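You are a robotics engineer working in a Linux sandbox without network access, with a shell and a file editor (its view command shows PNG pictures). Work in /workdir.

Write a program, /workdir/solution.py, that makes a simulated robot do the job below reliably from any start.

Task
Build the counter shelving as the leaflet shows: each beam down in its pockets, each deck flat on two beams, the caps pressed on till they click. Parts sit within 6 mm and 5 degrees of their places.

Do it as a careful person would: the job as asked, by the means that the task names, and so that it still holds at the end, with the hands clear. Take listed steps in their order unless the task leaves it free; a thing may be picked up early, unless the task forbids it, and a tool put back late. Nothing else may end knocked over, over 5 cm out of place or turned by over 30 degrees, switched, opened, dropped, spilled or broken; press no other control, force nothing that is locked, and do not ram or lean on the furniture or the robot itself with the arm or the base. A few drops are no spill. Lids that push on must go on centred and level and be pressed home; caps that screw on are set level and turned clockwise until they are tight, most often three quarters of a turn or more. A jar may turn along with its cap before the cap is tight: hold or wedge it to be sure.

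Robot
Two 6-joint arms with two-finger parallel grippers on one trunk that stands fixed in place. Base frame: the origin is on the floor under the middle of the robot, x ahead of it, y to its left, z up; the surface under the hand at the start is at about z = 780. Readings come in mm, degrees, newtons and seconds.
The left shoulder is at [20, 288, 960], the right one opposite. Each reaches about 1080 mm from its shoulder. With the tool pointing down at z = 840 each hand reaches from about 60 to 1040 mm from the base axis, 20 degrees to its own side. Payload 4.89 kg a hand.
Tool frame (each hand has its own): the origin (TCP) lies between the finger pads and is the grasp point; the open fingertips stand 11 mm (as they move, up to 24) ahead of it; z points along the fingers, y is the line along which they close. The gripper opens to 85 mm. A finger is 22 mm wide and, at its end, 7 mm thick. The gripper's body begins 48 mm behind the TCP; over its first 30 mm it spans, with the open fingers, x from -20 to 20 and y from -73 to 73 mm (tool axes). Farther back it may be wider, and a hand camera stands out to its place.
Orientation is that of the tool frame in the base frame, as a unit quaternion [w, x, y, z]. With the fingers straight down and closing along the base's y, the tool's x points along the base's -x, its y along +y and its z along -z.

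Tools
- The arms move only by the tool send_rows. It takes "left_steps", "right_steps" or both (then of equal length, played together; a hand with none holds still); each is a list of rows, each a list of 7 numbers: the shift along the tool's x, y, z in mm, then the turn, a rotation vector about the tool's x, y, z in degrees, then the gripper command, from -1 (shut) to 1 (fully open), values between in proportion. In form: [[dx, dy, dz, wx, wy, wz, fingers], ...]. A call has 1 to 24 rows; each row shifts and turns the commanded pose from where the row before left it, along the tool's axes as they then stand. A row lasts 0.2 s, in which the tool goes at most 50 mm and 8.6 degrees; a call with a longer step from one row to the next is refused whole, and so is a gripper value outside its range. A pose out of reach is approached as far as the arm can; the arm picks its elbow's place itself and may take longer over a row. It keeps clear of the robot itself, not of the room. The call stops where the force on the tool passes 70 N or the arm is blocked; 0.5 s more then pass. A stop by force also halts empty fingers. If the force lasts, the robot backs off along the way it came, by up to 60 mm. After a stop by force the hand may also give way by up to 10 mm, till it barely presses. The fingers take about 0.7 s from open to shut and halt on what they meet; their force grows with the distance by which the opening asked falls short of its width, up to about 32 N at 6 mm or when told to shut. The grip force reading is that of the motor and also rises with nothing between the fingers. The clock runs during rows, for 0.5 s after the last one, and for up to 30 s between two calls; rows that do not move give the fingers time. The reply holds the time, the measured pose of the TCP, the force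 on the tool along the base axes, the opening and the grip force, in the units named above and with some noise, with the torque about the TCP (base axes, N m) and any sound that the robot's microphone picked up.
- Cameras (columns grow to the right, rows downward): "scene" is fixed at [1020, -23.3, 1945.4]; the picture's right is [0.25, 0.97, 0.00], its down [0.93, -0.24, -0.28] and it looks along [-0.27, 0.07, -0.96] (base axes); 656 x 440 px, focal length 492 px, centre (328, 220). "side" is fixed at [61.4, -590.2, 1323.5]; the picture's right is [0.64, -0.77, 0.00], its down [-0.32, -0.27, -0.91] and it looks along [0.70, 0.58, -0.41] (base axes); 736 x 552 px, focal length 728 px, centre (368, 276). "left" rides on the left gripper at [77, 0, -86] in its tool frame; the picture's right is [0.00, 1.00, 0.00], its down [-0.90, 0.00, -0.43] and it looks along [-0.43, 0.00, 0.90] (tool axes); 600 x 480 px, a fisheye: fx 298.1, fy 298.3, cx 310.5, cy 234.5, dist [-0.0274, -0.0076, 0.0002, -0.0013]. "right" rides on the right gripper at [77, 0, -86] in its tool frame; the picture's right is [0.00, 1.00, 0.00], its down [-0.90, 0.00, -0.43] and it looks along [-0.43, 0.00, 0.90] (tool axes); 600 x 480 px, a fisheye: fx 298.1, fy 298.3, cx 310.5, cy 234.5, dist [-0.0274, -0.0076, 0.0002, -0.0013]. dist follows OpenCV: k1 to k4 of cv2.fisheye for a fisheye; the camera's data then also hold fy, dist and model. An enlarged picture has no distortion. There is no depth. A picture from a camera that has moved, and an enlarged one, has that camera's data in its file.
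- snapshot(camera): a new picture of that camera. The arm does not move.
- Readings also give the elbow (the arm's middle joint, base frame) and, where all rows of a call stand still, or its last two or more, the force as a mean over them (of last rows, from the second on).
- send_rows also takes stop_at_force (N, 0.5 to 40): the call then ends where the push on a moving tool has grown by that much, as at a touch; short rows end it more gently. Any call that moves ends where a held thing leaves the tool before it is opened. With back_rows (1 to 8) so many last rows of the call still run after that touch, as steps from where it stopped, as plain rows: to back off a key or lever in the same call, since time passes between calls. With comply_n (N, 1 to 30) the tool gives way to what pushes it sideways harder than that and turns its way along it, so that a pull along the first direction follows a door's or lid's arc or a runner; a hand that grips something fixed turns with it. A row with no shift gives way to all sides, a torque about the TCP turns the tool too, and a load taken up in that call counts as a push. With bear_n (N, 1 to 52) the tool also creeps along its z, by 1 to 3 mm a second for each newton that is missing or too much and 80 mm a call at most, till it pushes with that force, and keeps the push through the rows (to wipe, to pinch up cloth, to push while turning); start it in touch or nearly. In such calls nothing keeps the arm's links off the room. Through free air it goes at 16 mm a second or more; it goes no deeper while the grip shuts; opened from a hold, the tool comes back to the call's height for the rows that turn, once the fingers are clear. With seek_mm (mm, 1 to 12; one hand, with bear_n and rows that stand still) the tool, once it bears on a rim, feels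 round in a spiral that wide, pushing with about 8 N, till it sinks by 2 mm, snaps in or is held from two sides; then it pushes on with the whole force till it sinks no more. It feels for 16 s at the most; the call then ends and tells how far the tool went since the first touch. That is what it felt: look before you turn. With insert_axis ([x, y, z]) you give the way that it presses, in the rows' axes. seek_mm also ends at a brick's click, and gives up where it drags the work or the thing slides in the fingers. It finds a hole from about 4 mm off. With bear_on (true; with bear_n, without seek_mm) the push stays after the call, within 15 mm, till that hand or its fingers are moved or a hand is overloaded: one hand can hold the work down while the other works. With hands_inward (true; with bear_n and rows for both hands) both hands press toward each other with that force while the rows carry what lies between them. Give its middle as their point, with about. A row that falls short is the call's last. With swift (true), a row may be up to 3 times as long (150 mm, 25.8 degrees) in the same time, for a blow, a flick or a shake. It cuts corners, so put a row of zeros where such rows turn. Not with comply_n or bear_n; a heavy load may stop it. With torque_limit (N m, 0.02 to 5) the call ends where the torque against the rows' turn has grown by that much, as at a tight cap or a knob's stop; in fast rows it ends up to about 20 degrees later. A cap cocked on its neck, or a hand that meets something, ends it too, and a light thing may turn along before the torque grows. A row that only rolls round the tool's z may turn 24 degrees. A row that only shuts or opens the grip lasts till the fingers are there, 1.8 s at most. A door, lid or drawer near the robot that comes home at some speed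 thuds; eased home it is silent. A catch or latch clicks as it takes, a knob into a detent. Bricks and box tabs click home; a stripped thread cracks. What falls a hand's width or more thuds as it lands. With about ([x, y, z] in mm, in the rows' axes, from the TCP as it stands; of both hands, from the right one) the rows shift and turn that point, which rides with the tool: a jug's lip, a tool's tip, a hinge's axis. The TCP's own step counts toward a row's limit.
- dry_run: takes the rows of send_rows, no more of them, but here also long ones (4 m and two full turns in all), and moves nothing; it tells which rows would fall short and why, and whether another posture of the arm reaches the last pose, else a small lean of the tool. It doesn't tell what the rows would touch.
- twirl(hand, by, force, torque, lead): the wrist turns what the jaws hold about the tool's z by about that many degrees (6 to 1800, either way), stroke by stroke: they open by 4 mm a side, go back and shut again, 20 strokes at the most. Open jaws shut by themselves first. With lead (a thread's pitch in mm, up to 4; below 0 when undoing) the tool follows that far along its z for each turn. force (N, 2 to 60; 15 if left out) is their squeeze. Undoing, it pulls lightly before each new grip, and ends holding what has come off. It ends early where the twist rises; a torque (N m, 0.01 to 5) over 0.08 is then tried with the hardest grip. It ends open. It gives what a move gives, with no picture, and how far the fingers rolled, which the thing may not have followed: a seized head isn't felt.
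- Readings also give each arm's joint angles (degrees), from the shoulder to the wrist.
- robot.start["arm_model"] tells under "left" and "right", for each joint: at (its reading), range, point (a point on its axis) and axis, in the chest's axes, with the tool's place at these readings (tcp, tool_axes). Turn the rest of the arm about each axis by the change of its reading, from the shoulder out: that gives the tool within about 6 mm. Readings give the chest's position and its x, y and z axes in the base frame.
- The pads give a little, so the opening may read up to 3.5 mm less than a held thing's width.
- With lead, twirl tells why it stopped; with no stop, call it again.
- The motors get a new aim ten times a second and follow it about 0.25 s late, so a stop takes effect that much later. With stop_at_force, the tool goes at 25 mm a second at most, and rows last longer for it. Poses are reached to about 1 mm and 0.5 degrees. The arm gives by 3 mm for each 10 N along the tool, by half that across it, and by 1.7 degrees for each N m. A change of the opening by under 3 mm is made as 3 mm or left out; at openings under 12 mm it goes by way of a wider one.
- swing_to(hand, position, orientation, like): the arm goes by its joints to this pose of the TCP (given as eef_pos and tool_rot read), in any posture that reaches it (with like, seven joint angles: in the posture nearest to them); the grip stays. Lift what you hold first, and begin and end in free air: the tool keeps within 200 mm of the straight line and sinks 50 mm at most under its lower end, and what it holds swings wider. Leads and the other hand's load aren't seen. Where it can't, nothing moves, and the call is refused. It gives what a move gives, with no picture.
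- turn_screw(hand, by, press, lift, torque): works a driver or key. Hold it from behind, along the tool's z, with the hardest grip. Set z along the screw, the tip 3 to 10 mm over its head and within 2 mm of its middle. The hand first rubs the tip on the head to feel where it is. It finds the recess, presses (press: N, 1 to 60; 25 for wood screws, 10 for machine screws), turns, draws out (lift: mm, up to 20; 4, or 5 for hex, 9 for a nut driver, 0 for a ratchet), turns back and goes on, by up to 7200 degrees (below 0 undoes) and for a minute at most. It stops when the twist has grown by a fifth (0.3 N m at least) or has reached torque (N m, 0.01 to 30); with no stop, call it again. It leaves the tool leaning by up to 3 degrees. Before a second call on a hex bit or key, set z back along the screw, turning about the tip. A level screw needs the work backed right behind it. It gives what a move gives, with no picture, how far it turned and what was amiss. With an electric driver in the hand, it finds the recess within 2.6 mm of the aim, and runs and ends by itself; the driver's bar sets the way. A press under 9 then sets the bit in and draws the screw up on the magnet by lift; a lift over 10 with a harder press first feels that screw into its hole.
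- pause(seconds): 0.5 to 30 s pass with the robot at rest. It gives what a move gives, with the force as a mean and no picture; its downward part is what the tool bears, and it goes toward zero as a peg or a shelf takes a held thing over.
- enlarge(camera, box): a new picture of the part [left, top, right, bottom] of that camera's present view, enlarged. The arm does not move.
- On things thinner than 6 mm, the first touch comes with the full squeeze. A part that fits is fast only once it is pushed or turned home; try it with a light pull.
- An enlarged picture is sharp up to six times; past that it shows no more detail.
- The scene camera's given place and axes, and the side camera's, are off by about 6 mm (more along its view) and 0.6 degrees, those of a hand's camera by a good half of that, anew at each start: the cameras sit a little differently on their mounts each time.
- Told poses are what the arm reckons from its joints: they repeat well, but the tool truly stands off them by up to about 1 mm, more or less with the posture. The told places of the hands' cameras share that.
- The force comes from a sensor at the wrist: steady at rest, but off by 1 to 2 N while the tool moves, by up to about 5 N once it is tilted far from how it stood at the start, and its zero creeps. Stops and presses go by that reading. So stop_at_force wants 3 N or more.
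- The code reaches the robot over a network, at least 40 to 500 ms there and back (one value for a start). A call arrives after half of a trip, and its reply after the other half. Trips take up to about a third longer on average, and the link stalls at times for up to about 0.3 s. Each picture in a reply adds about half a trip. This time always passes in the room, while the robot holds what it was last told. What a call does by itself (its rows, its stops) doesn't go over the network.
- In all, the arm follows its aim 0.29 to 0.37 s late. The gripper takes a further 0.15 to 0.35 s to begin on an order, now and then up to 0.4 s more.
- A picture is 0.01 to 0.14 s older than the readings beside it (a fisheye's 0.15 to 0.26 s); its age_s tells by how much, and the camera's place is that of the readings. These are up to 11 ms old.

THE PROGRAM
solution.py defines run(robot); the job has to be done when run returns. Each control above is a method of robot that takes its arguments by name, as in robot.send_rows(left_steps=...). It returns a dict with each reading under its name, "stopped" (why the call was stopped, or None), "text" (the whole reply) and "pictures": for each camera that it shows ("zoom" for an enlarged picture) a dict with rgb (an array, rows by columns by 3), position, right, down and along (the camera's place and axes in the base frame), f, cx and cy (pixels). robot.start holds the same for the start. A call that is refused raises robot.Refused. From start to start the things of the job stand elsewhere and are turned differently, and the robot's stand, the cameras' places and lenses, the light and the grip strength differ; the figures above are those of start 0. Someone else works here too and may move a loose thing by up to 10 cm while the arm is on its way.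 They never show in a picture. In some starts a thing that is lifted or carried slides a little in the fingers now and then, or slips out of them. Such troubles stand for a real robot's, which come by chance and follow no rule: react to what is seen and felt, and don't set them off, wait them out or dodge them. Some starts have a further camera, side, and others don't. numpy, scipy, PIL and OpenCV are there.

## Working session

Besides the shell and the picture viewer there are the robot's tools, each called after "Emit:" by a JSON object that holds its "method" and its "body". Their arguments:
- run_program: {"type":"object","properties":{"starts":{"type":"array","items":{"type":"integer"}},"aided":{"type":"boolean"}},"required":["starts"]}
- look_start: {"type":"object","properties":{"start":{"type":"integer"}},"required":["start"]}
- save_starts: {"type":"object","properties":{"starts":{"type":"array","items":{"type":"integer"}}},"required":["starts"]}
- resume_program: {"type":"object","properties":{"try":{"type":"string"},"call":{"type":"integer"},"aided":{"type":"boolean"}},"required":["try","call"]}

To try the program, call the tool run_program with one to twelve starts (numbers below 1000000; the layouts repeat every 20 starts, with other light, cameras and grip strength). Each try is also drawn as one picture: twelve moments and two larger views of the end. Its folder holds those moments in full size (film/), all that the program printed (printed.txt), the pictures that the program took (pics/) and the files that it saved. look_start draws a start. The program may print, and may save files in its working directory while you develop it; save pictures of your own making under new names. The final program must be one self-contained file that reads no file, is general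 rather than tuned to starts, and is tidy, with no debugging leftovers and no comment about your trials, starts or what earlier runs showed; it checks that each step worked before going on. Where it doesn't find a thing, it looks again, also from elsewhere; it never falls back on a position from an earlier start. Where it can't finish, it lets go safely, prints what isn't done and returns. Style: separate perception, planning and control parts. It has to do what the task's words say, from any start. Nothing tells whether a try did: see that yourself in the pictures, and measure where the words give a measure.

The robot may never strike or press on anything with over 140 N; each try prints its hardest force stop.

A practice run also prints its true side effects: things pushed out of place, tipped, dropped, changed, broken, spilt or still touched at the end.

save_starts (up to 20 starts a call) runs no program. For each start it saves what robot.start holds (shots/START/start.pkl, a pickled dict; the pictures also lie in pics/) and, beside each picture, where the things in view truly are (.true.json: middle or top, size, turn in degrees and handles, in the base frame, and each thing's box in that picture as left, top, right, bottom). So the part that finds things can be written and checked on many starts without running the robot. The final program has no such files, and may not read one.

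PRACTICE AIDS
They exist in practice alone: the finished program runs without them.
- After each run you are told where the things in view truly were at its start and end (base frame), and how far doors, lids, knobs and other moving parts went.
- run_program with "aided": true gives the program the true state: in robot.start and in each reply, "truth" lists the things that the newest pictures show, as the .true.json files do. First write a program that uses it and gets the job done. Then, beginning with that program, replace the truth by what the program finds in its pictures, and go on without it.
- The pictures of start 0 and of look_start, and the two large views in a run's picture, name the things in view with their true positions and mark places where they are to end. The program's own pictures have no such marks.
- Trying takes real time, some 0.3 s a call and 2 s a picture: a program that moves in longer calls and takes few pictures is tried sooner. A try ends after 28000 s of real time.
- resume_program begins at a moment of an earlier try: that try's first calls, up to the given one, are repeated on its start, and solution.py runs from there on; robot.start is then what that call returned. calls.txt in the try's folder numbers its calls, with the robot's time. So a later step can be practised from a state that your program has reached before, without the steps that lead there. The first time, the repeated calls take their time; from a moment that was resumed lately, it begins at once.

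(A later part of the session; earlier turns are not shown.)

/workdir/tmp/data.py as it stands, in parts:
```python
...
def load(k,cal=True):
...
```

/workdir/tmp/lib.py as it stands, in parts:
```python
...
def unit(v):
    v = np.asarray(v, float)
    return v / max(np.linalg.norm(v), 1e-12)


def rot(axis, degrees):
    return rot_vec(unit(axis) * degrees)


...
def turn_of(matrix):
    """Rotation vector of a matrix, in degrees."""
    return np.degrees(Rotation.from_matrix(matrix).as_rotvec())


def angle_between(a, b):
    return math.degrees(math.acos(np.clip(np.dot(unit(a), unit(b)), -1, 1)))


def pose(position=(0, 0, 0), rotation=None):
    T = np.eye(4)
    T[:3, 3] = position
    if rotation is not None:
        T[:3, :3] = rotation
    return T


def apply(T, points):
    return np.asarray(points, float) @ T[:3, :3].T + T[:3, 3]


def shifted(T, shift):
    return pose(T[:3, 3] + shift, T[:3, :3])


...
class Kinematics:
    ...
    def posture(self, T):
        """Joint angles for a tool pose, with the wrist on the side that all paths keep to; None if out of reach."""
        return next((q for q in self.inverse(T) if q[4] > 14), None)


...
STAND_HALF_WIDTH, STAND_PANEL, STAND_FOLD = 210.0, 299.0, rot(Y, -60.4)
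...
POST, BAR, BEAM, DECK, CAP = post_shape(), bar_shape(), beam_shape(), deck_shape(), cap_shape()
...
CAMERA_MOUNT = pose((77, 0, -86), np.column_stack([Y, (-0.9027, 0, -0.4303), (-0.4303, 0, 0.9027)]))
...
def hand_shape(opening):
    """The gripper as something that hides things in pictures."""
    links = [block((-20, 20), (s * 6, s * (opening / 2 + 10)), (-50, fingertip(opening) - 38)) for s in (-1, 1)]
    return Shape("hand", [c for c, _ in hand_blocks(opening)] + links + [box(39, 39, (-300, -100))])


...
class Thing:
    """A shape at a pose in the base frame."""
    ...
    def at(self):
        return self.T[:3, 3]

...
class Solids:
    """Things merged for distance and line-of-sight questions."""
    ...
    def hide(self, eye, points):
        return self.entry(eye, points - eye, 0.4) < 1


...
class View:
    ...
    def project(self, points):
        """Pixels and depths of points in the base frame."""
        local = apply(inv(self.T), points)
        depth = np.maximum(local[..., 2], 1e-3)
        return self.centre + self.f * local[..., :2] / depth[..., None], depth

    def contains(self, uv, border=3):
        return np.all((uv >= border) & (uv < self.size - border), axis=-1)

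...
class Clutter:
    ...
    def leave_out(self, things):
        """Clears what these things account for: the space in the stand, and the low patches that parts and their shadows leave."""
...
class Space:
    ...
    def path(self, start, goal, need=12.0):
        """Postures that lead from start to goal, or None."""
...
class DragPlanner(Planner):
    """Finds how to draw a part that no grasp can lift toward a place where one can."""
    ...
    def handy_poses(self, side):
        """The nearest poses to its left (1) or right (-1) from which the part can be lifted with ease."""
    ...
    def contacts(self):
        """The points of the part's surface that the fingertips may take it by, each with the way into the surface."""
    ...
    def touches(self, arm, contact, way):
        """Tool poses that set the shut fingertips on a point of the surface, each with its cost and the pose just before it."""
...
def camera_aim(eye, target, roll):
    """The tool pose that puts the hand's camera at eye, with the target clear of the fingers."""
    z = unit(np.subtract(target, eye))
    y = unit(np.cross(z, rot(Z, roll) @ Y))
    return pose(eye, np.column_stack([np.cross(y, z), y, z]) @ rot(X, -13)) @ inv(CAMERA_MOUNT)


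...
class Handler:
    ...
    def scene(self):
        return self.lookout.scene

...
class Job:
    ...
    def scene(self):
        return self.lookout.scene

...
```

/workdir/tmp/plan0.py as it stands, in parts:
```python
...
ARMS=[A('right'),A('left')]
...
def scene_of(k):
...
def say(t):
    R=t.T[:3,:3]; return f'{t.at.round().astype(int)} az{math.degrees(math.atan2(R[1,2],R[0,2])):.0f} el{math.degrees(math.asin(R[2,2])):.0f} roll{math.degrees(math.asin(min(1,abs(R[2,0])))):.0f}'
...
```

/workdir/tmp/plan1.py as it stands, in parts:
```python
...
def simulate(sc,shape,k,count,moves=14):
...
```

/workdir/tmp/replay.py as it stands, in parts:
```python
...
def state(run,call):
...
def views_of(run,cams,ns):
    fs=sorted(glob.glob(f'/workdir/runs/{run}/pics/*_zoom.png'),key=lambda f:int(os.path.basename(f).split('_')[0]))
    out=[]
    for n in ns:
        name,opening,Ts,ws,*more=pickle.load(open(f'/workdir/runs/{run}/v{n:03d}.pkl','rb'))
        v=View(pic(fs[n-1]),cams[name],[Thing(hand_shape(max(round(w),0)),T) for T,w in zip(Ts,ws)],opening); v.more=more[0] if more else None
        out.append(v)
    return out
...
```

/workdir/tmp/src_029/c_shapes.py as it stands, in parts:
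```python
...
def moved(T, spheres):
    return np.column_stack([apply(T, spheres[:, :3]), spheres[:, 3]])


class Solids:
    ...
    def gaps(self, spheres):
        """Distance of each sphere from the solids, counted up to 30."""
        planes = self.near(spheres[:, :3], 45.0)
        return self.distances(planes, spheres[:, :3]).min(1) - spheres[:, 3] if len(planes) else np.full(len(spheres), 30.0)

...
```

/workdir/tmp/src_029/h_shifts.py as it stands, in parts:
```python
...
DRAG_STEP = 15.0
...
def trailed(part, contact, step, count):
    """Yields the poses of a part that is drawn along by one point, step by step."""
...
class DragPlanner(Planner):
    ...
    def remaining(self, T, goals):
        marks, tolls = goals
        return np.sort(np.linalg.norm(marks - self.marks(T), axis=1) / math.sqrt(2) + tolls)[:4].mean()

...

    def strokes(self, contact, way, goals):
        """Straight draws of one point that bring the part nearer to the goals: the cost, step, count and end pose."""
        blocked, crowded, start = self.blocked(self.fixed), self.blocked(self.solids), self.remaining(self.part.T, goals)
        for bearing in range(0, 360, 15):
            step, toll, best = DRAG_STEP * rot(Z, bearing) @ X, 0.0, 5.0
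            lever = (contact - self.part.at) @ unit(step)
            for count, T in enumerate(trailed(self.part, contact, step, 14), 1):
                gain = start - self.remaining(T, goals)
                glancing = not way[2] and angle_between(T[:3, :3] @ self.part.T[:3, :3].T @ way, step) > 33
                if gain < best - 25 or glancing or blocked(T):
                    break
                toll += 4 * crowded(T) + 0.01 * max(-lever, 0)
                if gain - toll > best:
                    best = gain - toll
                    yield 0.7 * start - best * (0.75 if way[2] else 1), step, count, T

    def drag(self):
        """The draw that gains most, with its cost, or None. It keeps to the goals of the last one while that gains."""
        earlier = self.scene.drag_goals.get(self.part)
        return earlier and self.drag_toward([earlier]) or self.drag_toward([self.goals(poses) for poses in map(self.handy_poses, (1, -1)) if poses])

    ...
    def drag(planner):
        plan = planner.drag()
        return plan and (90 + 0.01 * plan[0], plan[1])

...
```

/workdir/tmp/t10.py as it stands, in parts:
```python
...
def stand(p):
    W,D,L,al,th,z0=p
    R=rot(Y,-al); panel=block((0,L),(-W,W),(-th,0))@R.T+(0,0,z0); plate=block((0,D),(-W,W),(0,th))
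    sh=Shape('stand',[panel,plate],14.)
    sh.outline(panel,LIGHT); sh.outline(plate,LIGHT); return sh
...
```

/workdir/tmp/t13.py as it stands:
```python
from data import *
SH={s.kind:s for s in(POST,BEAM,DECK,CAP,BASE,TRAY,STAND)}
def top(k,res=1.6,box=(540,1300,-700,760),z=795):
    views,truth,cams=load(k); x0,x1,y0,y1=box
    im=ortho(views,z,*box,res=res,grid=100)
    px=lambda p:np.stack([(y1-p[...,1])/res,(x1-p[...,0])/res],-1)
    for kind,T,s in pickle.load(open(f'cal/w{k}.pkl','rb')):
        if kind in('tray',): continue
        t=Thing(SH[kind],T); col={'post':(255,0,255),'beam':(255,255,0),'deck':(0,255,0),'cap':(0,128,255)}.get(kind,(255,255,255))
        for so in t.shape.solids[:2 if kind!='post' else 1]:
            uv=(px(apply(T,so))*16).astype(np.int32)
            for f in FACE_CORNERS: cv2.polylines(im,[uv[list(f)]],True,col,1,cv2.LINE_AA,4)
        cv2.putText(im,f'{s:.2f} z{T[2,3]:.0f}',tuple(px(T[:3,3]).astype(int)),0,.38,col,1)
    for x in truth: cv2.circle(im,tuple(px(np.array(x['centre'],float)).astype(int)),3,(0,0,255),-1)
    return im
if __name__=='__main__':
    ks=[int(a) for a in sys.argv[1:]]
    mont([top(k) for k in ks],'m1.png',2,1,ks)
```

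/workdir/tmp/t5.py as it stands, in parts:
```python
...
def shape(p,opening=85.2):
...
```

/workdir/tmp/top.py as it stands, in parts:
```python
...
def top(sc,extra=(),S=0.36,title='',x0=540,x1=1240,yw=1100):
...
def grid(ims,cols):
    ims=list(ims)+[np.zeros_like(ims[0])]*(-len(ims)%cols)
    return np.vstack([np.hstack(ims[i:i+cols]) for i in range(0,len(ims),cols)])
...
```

View /workdir/tmp/m1.png

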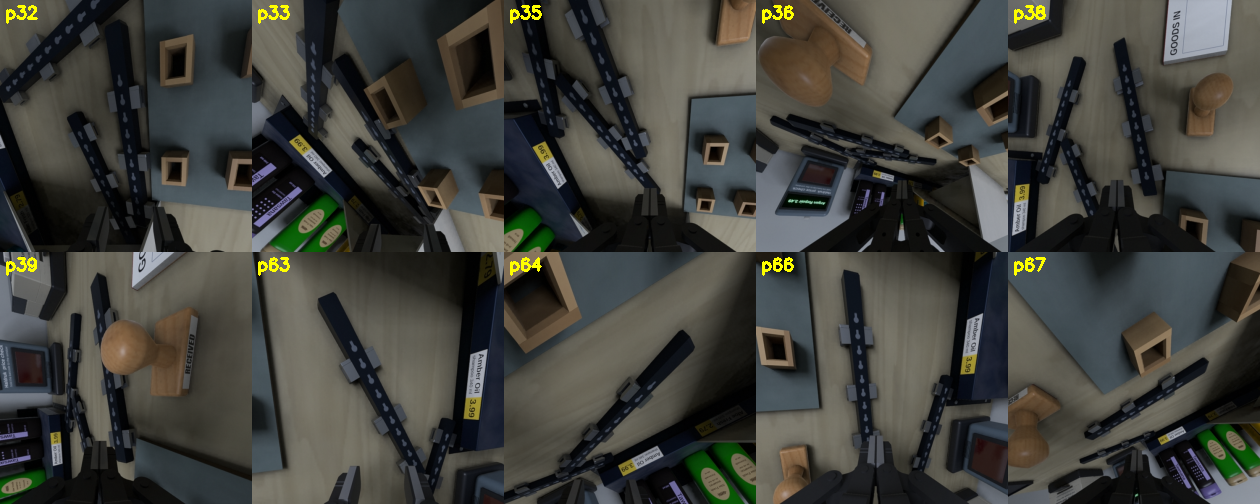

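```bash
cd /workdir/tmp; export OMP_NUM_THREADS=1; cat > w2.py <<'EOF'
from replay import *
from top import top,grid
ims=[]
for run,c in(('029_start103',348),('029_start117',303),('029_start121',521)):
    sc,cams=state(run,c)
    print(run,[say(p) for p in sc.loose if p.shape is POST])
    ims+=[top(sc,S=.45,yw=1450)[0]]
    for p in [p for p in sc.loose if p.shape is POST]:
        pl=DragPlanner(sc,p,ARMS); H=[pl.handy_poses(s) for s in(1,-1)]
        print(say(p),[len(h) for h in H],[(c.round().astype(int).tolist(),w.round(1).tolist(),len([t for a in ARMS for t in pl.touches(a,c,w)])) for c,w in pl.contacts() if any(t for a in ARMS for t in pl.touches(a,c,w))])
fs=[cv2.imread(f) for f in sorted(glob.glob('/workdir/runs/029_start121/pics/*_zoom.png'),key=lambda f:int(os.path.basename(f).split('_')[0]))[:2]]
ims.append(cv2.resize(np.hstack(fs),ims[0].shape[1::-1]))
cv2.imwrite('m1.png',grid(ims,2))
EOF
python3 w2.py
```

```text
029_start103 ['[1139 -411  787] az73 el-0 roll1']
[1139 -411  787] az73 el-0 roll1 [12, 10] [([1097, -517, 787], [1.0, -0.3, -0.0], 8), ([1108, -480, 787], [1.0, -0.3, -0.0], 13), ([1118, -445, 787], [1.0, -0.3, -0.0], 9)]
029_start117 ['[1006   79  789] az151 el1 roll0']
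[1006   79  789] az151 el1 roll0 [8, 12] [([1001, 70, 789], [0.5, 0.9, -0.0], 1)]
029_start121 []
```

View /workdir/tmp/m1.png

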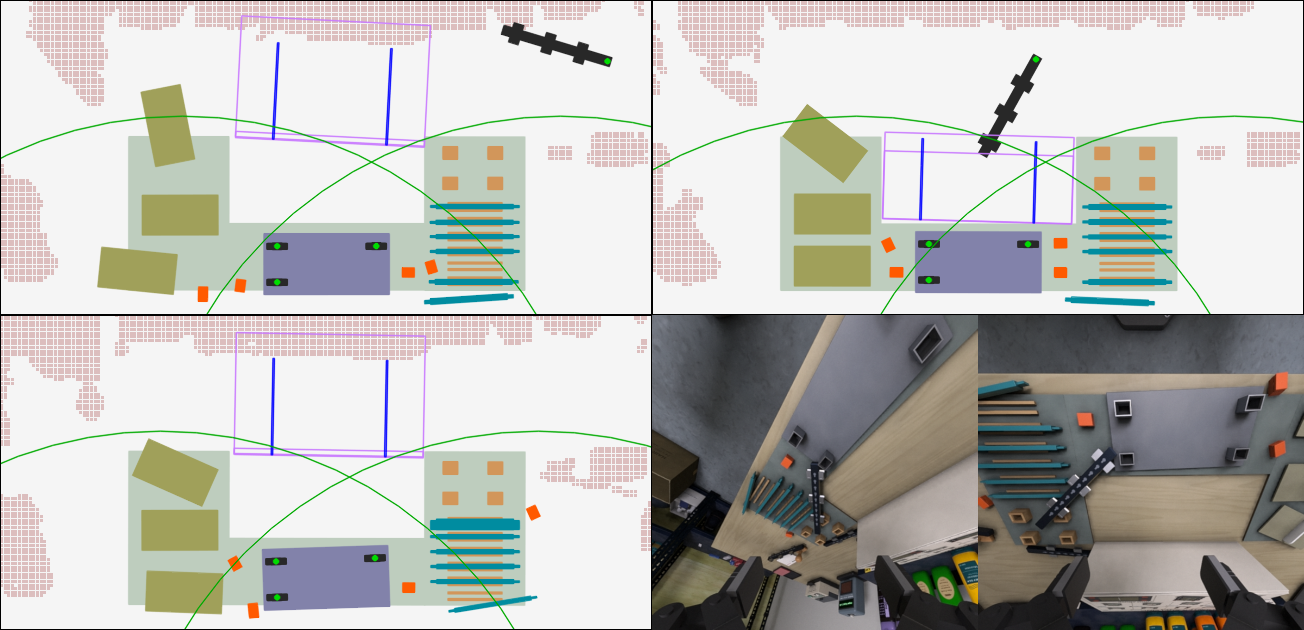

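```bash
cd /workdir; f(){ awk -v a=$2 -v b=$3 '{c=substr($1,2)+0} c>=a&&c<=b' runs/$1/log.txt | grep -v -e '  post' -e shelving -e align -e CHECK| cut -c1-${4:-170}; }; f 029_start121 186 210;  f 029_start117 64 77; cd tmp; cat > w5.py <<'EOF'
from replay import *
run='029_start121'; sc,cams=state(run,521); at=np.array([855,-544,802.]); row=[]
for n in list(range(1,13))+list(range(62,80)):
    v=views_of(run,cams,[n])[0]; uv,d=v.project(at[None])
    if v.contains(uv)[0] and len(row)<12:
        k=int(340*v.f/d[0]); im=cv2.resize(cv2.getRectSubPix(np.ascontiguousarray(v.rgb[:,:,::-1]).astype(np.uint8),(k,k),tuple(map(float,uv[0]))),(220,220)); cv2.putText(im,f'p{n}',(3,15),0,.5,(0,255,255),1); row.append(im)
row+=[row[0]*0]*(12-len(row)); cv2.imwrite('m1.png',np.vstack([np.hstack(row[:6]),np.hstack(row[6:])]))
EOF
python3 w5.py
```

```text
c186 p58 t508 SEATED rear right post 0.79 76.1 [-0.03 -0.16 0.18 -0.02 0.10 0.05]
c210 p69 t558 found post [[[922.7 -438.0 799.6] 0.65]]
c210 p69 t558 found post []
c210 p69 t558 peek [1015.3 43.9 796.0] 30
c210 p69 t558 found post []
c210 p69 t558 peek [992.3 160.4 796.0] 7
c64 p25 t168 inspect post [1032.4 -135.4 803.8] [0.14 0.14 0.27] [[1.17 0.71] [1.62 4.38] [50.0 4.03]]
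c64 p25 t168   wider 0.73 [1055.5 -103.4 798.1]
c64 p25 t168 MOVE Drag post [1055.5 -103.4 798.1 4.18 120.7 131.1] right 90.3 [983.1 -122.6 798.1 5.33 120.1 130.5] False [1079.5 -112.1 819.8]
c68 p26 t207 glance 0.78 56.5 [-0.08 -0.73 -0.42] 0.32
c71 p26 t217 push False [-87.2 -18.8 -0.18] [-88.4 -18.5 0.00] [-1.40 -1.70 1.00]
c77 p28 t229 inspect post [984.0 -122.4 798.1] [0.25 0.26 0.53 0.03] [[0.43 0.85] [3.01 9.48] [8.60 150.9] [83.2 13.6]]
c77 p28 t229   wider 0.72 [980.7 -115.0 797.8]
c77 p28 t229 gone post [1001.0 69.5 789.0] 0.31
c77 p28 t229 MOVE Pick post [980.7 -115.0 797.8 -85.3 -4.26 4.90] right 76.9 [-5.03 -18.8 -10.0 -80.2 -61.5 -80.2]
```

View /workdir/tmp/m1.png

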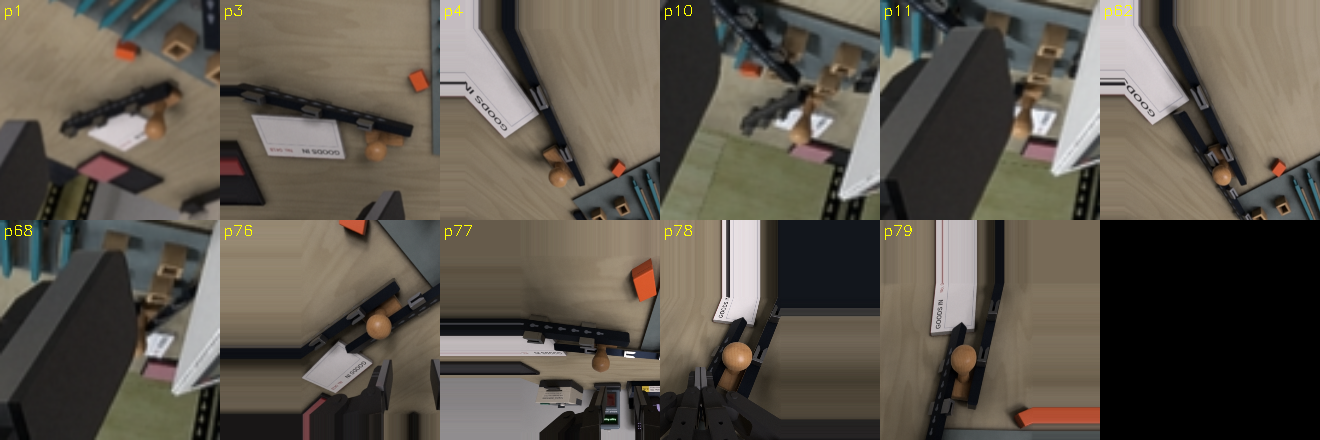

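```bash
cd /workdir; cat src/i_views.py; grep -e inspect runs/029_start121/log.txt | head -9 | cut -c1-150; cd tmp; python3 - <<'EOF'
from replay import *
for c in(28,72,101,186):
    try: sc,_=state('029_start121',c); print(c,[say(p) for p in sc.loose if p.shape is POST],len(sc.built))
    except Exception as e: print(c,e)
EOF
```

```text
# ---------------------------------------------------------------- planning: viewpoints

# For the left hand, mirrored for the right: the eye, the place on the bench that it looks at, and its roll.
OVERVIEW = [((640, -40, 1180), (790, 240), 45), ((660, 110, 1170), (790, 100), 0), ((690, 420, 1170), (820, 380), -5),
            ((760, 660, 1140), (830, 350), -60), ((870, 540, 1150), (990, 210), -65), ((780, 280, 1200), (970, 260), 0)]
OVERVIEW_CROP, BENCH_MIDDLE = [130, 5, 490, 355], 75.0
WATCHED = {POST: [(s * 11, t * 8, z) for s in (-1, 1) for t in (-1, 1) for z in (-128, -60, 0)],
           BEAM: [(x, 0, z) for x in both(40, 75, 92) for z in (-11, 11)],
           DECK: [(x, y, 4) for x in both(0, 80) for y in both(44)], CAP: padded((0, 0, -4), 12)}
VIEW_DISTANCE = {"post": 230.0, "beam": 200.0, "deck": 210.0, "cap": 170.0}


def camera_aim(eye, target, roll):
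    """The tool pose that puts the hand's camera at eye, with the target clear of the fingers."""
    z = unit(np.subtract(target, eye))
    y = unit(np.cross(z, rot(Z, roll) @ Y))
    return pose(eye, np.column_stack([np.cross(y, z), y, z]) @ rot(X, -13)) @ inv(CAMERA_MOUNT)


def overview_postures(space, side):
    s = 1 if side == "left" else -1
    for (x, y, z), (target_x, target_y), roll in OVERVIEW:
        T = camera_aim((x, BENCH_MIDDLE + s * y, z), (target_x, BENCH_MIDDLE + s * target_y, TABLE_Z + 10), s * roll)
        postures = (space.posture(shifted(T, back * unit((-1, 0.3 * s, 0)))) for back in (0, 30, 60, 100))
        yield from itertools.islice((q for q in postures if q is not None and q[2] > 20 and space.room(q) > 8), 1)


def new_side(eyes, subject):
    """Rates ways of looking: from above, and apart from the earlier ones. A long subject is to be seen round its length."""
    length = subject.T[:3, :3] @ LENGTHS.get(subject.shape, 0 * Z) if subject else 0 * Z
    across = np.eye(3) - 0.8 * np.outer(length, length)
    return lambda way, target: 0.3 * max(angle_between(way, Z) - 30, 0) + sum(
        1.2 * max(32 - angle_between(across @ way, across @ (eye - target)), 0) for eye in eyes)


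def along_level(axis):
    """Rates ways of looking: along a level axis from either end, and from a little above."""
    return lambda way, target: 0.4 * min(angle_between(way, sign * axis + 0.45 * Z) for sign in (1, -1))


def viewpoints(space, start, points, hiders, distance, rating):
    """Postures from which the hand's camera sees most of the points, best first, with their costs."""
    target, options = points.mean(0), []
    for height, bearing, far in itertools.product((82, 65, 48, 32, 18, 9), range(0, 360, 30), (0, 70, 150)):
        way = rot(Z, bearing) @ rot(Y, -height) @ X
        eye = target + (distance + far) * way
        seen = 1 - hiders.hide(eye, points).mean()
        cost = 100 * (1 - seen) + 0.12 * far + rating(way, target)
        for roll in (-90, -45, 0, 45, 90, 180) if seen > 0.1 else ():
            q = space.posture(camera_aim(eye, target, roll))
            if q is not None:
                options.append((cost + 0.02 * sweep(start, q) + comfort_cost(q, space.kinematics), q))
    return ((cost, q) for cost, q in sorted(options, key=lambda option: option[0]) if space.room(q) > 14)


def hidden_places(scene, views):
    """Spots on the bench, in the lee of the stand or the shelving, that fewer than two of the views show."""
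    middle = scene.tray.at[1]
    spots = sheet((scene.tray.at[0] + BENCH_EDGE, FARTHEST - 40), (middle - 500, middle + 500), 35) + (TABLE_Z + 16) * Z
    hiders = Solids(list(filter(None, [scene.stand, *scene.shelving()])))
    spots = spots[hiders.gaps(np.column_stack([spots, np.zeros(len(spots))])) > 6]
    shown = sum((view.contains(view.project(spots)[0]) & ~hiders.hide(view.eye, spots) for view in views), np.zeros(len(spots)))
    return spots[shown < 2]
c33 p14 t95 inspect post [769.6 -177.8 816.9] [0.71 0.70 0.68] [[0.86 0.78] [0.83 1.73] [0.82 178.2]]
c63 p25 t196 inspect post [762.0 -263.7 802.5] [0.23 0.22 0.23] [[2.33 0.70] [4.12 0.91] [29.0 178.2]]
c73 p30 t244 inspect post [1010.0 -112.1 787.3] [0.62 0.60 -0.03] [[1.10 0.51] [1.16 0.69] [22.6 41.2]]
c101 p33 t313 inspect post [1014.2 -322.9 787.3] [0.78 0.77 0.76 -0.03] [[2.72 2.54] [2.91 2.55] [2.92 2.55] [170.9 127.6]]
c115 p36 t350 inspect post [990.0 -338.7 787.5] [0.18 0.20 0.75 -0.03] [[0.36 1.32] [2.41 8.65] [10.4 7.29] [30.8 35.5]]
c126 p39 t377 inspect post [993.7 -330.1 786.9] [0.73 0.71 0.70] [[0.51 0.31] [0.53 0.36] [0.53 0.35]]
c137 p42 t401 inspect post [994.3 -329.1 786.9] [0.75 0.74 0.72] [[0.53 0.20] [0.55 0.30] [0.55 0.24]]
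c159 p47 t456 inspect post [740.6 -515.1 785.7] [0.78 0.76 0.74] [[2.32 0.81] [2.45 1.30] [2.45 1.33]]
c230 p77 t645 inspect post [922.7 -438.0 799.6] [0.56 0.55 0.53] [[0.76 0.45] [0.79 0.53] [0.79 0.54]]
28 ['[ 965 -234  790] az83 el0 roll12', '[ 770 -178  817] az131 el-7 roll5', '[1010 -113  788] az94 el0 roll1', '[ 762 -264  802] az90 el-0 roll72'] 0
72 ['[ 966 -233  790] az83 el0 roll12', '[1010 -112  787] az95 el0 roll1'] 1
101 ['[1016 -321  787] az89 el-0 roll1'] 1
186 [] 2
```

```bash
cd /workdir/tmp; export OMP_NUM_THREADS=1; cat > w6.py <<'EOF'
from replay import *
sc,cams=state('029_start121',28); V=views_of('029_start121',cams,range(1,13)); v0=V[0]
def cover(V):
    for x in range(1120,560,-80):
        P=np.array([(x,y,790.) for y in range(800,-801,-50)])
        n=sum(v.contains(v.project(P)[0],10)&(v.project(P)[1]>1)&(np.linalg.norm(P-v.eye,axis=1)<620)&~Solids(v.blockers).hide(v.eye,P) for v in V)
        print(x,''.join(map(str,n)))
print('     '+''.join('|' if y%400==0 else ' ' for y in range(800,-801,-50))); cover(V)
W=[]
for extra in [((680,600,1170),(830,640),0),((760,400,1190),(900,620),50)]:
    for a in ARMS:
        s=1 if a.side=='left' else -1; (x,y,z),(tx,ty),roll=extra
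        T=camera_aim((x,40+s*y,z),(tx,40+s*ty,790),s*roll); print(a.side,a.kinematics.posture(T))
        v=copy.copy(v0); v.told=T@CAMERA_MOUNT; v.blockers=[Thing(hand_shape(85),T)]; W.append(v)
cover(V+W)
EOF
python3 w6.py
```

```text
     |       |       |       |       |
1120 000133334222222123222444441000000
1040 112434454445456664544454444211000
960 113445555676777787676555543311100
880 123345556777788787777655533221000
800 112335566777688887777665533211000
720 012233666677777676776666332210000
640 001222455556544435655543222100000
right [-21.99  25.19  68.75 104.31  91.71 -20.51]
left [-28.1   28.07  64.49 103.06  90.61 -26.51]
right [ -6.54  31.02  56.44  99.76 106.82  43.24]
left [-12.93  30.89  57.09 102.07 105.36  36.77]
1120 112355445322222123222455563222110
1040 334656576645456664544676566433210
960 335667777896777787677777765533321
880 345567778997788787777877755443222
800 334557788977688887777687755433222
720 234455887677777676776678554432222
640 223444665556544435655544444322222
```

```bash
cd /workdir; python3 - <<'EOF'
p='src/i_views.py'; s=open(p).read()
s=s.replace('''((780, 280, 1200), (970, 260), 0)]''','''((780, 280, 1200), (970, 260), 0),
            ((760, 440, 1190), (900, 650), 50), ((680, 630, 1170), (830, 670), 0)]''')
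s=s.replace("(middle - 500, middle + 500), 35)","(middle - 700, middle + 700), 35)")
open(p,'w').write(s)

p='src/h_shifts.py'; s=open(p).read()
old=s[s.index('    def strokes(self'):s.index('    def drag(self):')]
new='''    def ploughing(self):
        """What it costs to move the part from one pose to the next, for shoving other parts, above all away from the arms."""
        others = Solids([other for other in self.scene.loose if other is not self.part])
        spheres = self.part.shape.spheres[::1 + len(self.part.shape.spheres) // 90]
        least = np.minimum(others.gaps(moved(self.part.T, spheres)), 4) - 2
        outward = unit(min(((self.part.at - arm.shoulder) * (1, 1, 0) for arm in self.arms), key=np.linalg.norm))

        def toll(before, after):
            shoving = spheres[others.gaps(moved(after, spheres)) < least, :3]
            return 6 + 4 * max(((apply(after, shoving) - apply(before, shoving)) @ outward).max(), 0) if len(shoving) else 0
        return toll

    def strokes(self, contact, way, goals):
        """Straight draws of one point that bring the part nearer to the goals: the cost, step, count and end pose."""
        blocked, ploughing, start = self.blocked(self.fixed), self.ploughing(), self.remaining(self.part.T, goals)
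        for bearing in range(0, 360, 15):
            step, toll, best, before = DRAG_STEP * rot(Z, bearing) @ X, 0.0, 5.0, self.part.T
            lever = (contact - self.part.at) @ unit(step)
            for count, T in enumerate(trailed(self.part, contact, step, 14), 1):
                gain = start - self.remaining(T, goals)
                glancing = not way[2] and angle_between(T[:3, :3] @ self.part.T[:3, :3].T @ way, step) > 33
                if gain < best - 25 or glancing or blocked(T):
                    break
                toll, before = toll + ploughing(before, T) + 0.01 * max(-lever, 0), T
                if gain - toll > best:
                    best = gain - toll
                    yield 0.7 * start - best * (0.75 if way[2] else 1), step, count, T

'''
s=s.replace(old,new)
open(p,'w').write(s)
EOF
sed -n '/^def stand_shape/,/^def /p' src/c_shapes.py | head -30; grep -n STAND_FOLD src/c_shapes.py | head -2; cd tmp; export OMP_NUM_THREADS=1; cat > w7.py <<'EOF'
from plan1 import *
def job(a):
    k,sh=a; sc=scene_of(k); posts=[t for t in sc.loose if t.shape is POST]; keep=max(posts,key=lambda p:p.at[1])
    for p in posts:
        if p is not keep: sc.loose.remove(p)
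    sc.stand.T=shifted(sc.stand.T,np.array(sh,float)); sc.clutter.leave_out([sc.stand])
    pl=DragPlanner(sc,keep,ARMS); n=[(c.round().astype(int).tolist(),int(w[2]),len([t for a in ARMS for t in pl.touches(a,c,w)])) for c,w in pl.contacts()]
    m,i=simulate(sc,POST,k,1); return f'{sh} {[x for x in n if x[2]]} '+m,i[:2]
from multiprocessing import Pool
cv2.setNumThreads(1); ims=[]
for m,i in Pool(2).imap(job,[(k,sh) for sh in((0,42,0),(-12,40,0)) for k in(7,19)]): print(m,flush=True); ims+=i
cv2.imwrite('m1.png',grid(ims,4))
EOF
python3 w7.py
```

```text
def stand_shape():
    """The leaflet's stand. Origin in the middle of its fold, x along its foot plate."""
    panel = block((0, STAND_PANEL), (-STAND_HALF_WIDTH, STAND_HALF_WIDTH), (-3, 0)) @ STAND_FOLD.T + 2.5 * Z
    plate = block((0, 192), (-STAND_HALF_WIDTH, STAND_HALF_WIDTH), (-1, 3))
    gusset = np.array([(x, y, z) for pair in (((0, 0), (120, 208)), ((180, 0), (123, 208))) for y in (-1.5, 1.5) for x, z in pair])
    shape = Shape("stand", [panel, plate, gusset + 126 * Y, gusset - 126 * Y], 14.0, [np.eye(3)])
    shape.outline(panel, LIGHT)
    shape.outline(plate, LIGHT)
    return shape


POST, BAR, BEAM, DECK, CAP = post_shape(), bar_shape(), beam_shape(), deck_shape(), cap_shape()
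BASE, TRAY, STAND = base_shape(), tray_shape(), stand_shape()
LENGTHS = {POST: Z, BEAM: X}
MATS, FITTINGS = Shape("mats", TRAY.solids[:3]), Shape("fittings", TRAY.solids[3:])

MAX_OPENING = 85.0
CAMERA_MOUNT = pose((77, 0, -86), np.column_stack([Y, (-0.9027, 0, -0.4303), (-0.4303, 0, 0.9027)]))


def fingertip(opening):
192:STAND_HALF_WIDTH, STAND_PANEL, STAND_FOLD = 210.0, 299.0, rot(Y, -60.4)
197:    panel = block((0, STAND_PANEL), (-STAND_HALF_WIDTH, STAND_HALF_WIDTH), (-3, 0)) @ STAND_FOLD.T + 2.5 * Z
(0, 42, 0) [([959, -54, 794], -1, 1), ([953, -65, 787], 0, 13), ([985, -25, 787], 0, 2), ([968, -59, 787], 0, 24)] == 7 post: PRESS r n4 az82 p27 6s; direct r c22 0s;
(0, 42, 0) [([989, -104, 787], 0, 32), ([958, 94, 787], 0, 5), ([962, 57, 787], 0, 4), ([966, 19, 787], 0, 2), ([970, -19, 787], 0, 3), ([974, -56, 787], 0, 1), ([998, -91, 787], 0, 5)] == 19 post: STUCK ['[976  20 787] az-84 el0 roll0'] 5s
(-12, 40, 0) [([976, -21, 794], -1, 2), ([967, -39, 794], -1, 4), ([959, -54, 794], -1, 7), ([953, -65, 787], 0, 21), ([985, -25, 787], 0, 3), ([968, -59, 787], 0, 22)] == 7 post: PRESS r n14 az84 p38 5s; direct r c10 0s;
(-12, 40, 0) [([986, -74, 794], -1, 1), ([988, -91, 794], -1, 5), ([989, -104, 787], 0, 29), ([998, -91, 787], 0, 4)] == 19 post: PRESS r n12 az80 p38 7s; direct r c79 1s;
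```

```bash
cd /workdir/tmp; export OMP_NUM_THREADS=1; cat > w8.py <<'EOF'
from plan0 import *
rows=[]
for k in(7,19):
    sc=scene_of(k); V,truth,cams=load(k); st=sc.stand
    far=apply(st.T,np.array([(299,y,0) for y in(-210,210)])@STAND_FOLD.T); print(k,st.T[:3,3],turn_of(st.T[:3,:3]),far,apply(st.T,np.array([(192,y,0) for y in(-210,210)])),[x for x in truth if 'ving' not in x['name'] and 'cap' not in x['name']][:3])
    row=[]
    for c in far:
        best=sorted([v for v in V if v.contains(v.project(c[None])[0],30)[0] and not Solids(v.blockers).hide(v.eye,c[None])[0]],key=lambda v:np.linalg.norm(v.eye-c))[:2]
        for v in best:
            uv,d=v.project(c[None]); kk=int(260*v.f/d[0])
            im=cv2.resize(cv2.getRectSubPix(np.ascontiguousarray(v.rgb[:,:,::-1]).astype(np.uint8),(kk,kk),tuple(map(float,uv[0]))),(320,320),interpolation=cv2.INTER_CUBIC)
            im=cv2.convertScaleAbs(im,alpha=1.5); cv2.circle(im,(160,160),3,(0,0,255),-1); row.append(im)
    rows.append(np.hstack(row+[row[0]*0]*(4-len(row))))
cv2.imwrite('m1.png',np.vstack(rows))
EOF
python3 w8.py | cut -c1-700
```

```text
7 [931.88  99.86 974.67] [ 0.57 87.12 -0.66] [[1196.   -113.9   840.33]
 [1201.82  306.06  840.07]] [[ 938.6  -110.37  783.04]
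 [ 944.41  309.59  782.78]] []
19 [931.34  52.75 973.16] [-3.68 85.32  4.26] [[1220.   -131.88  846.33]
 [1182.55  286.45  847.56]] [[ 965.45 -154.47  781.17]
 [ 928.    263.85  782.41]] []
```

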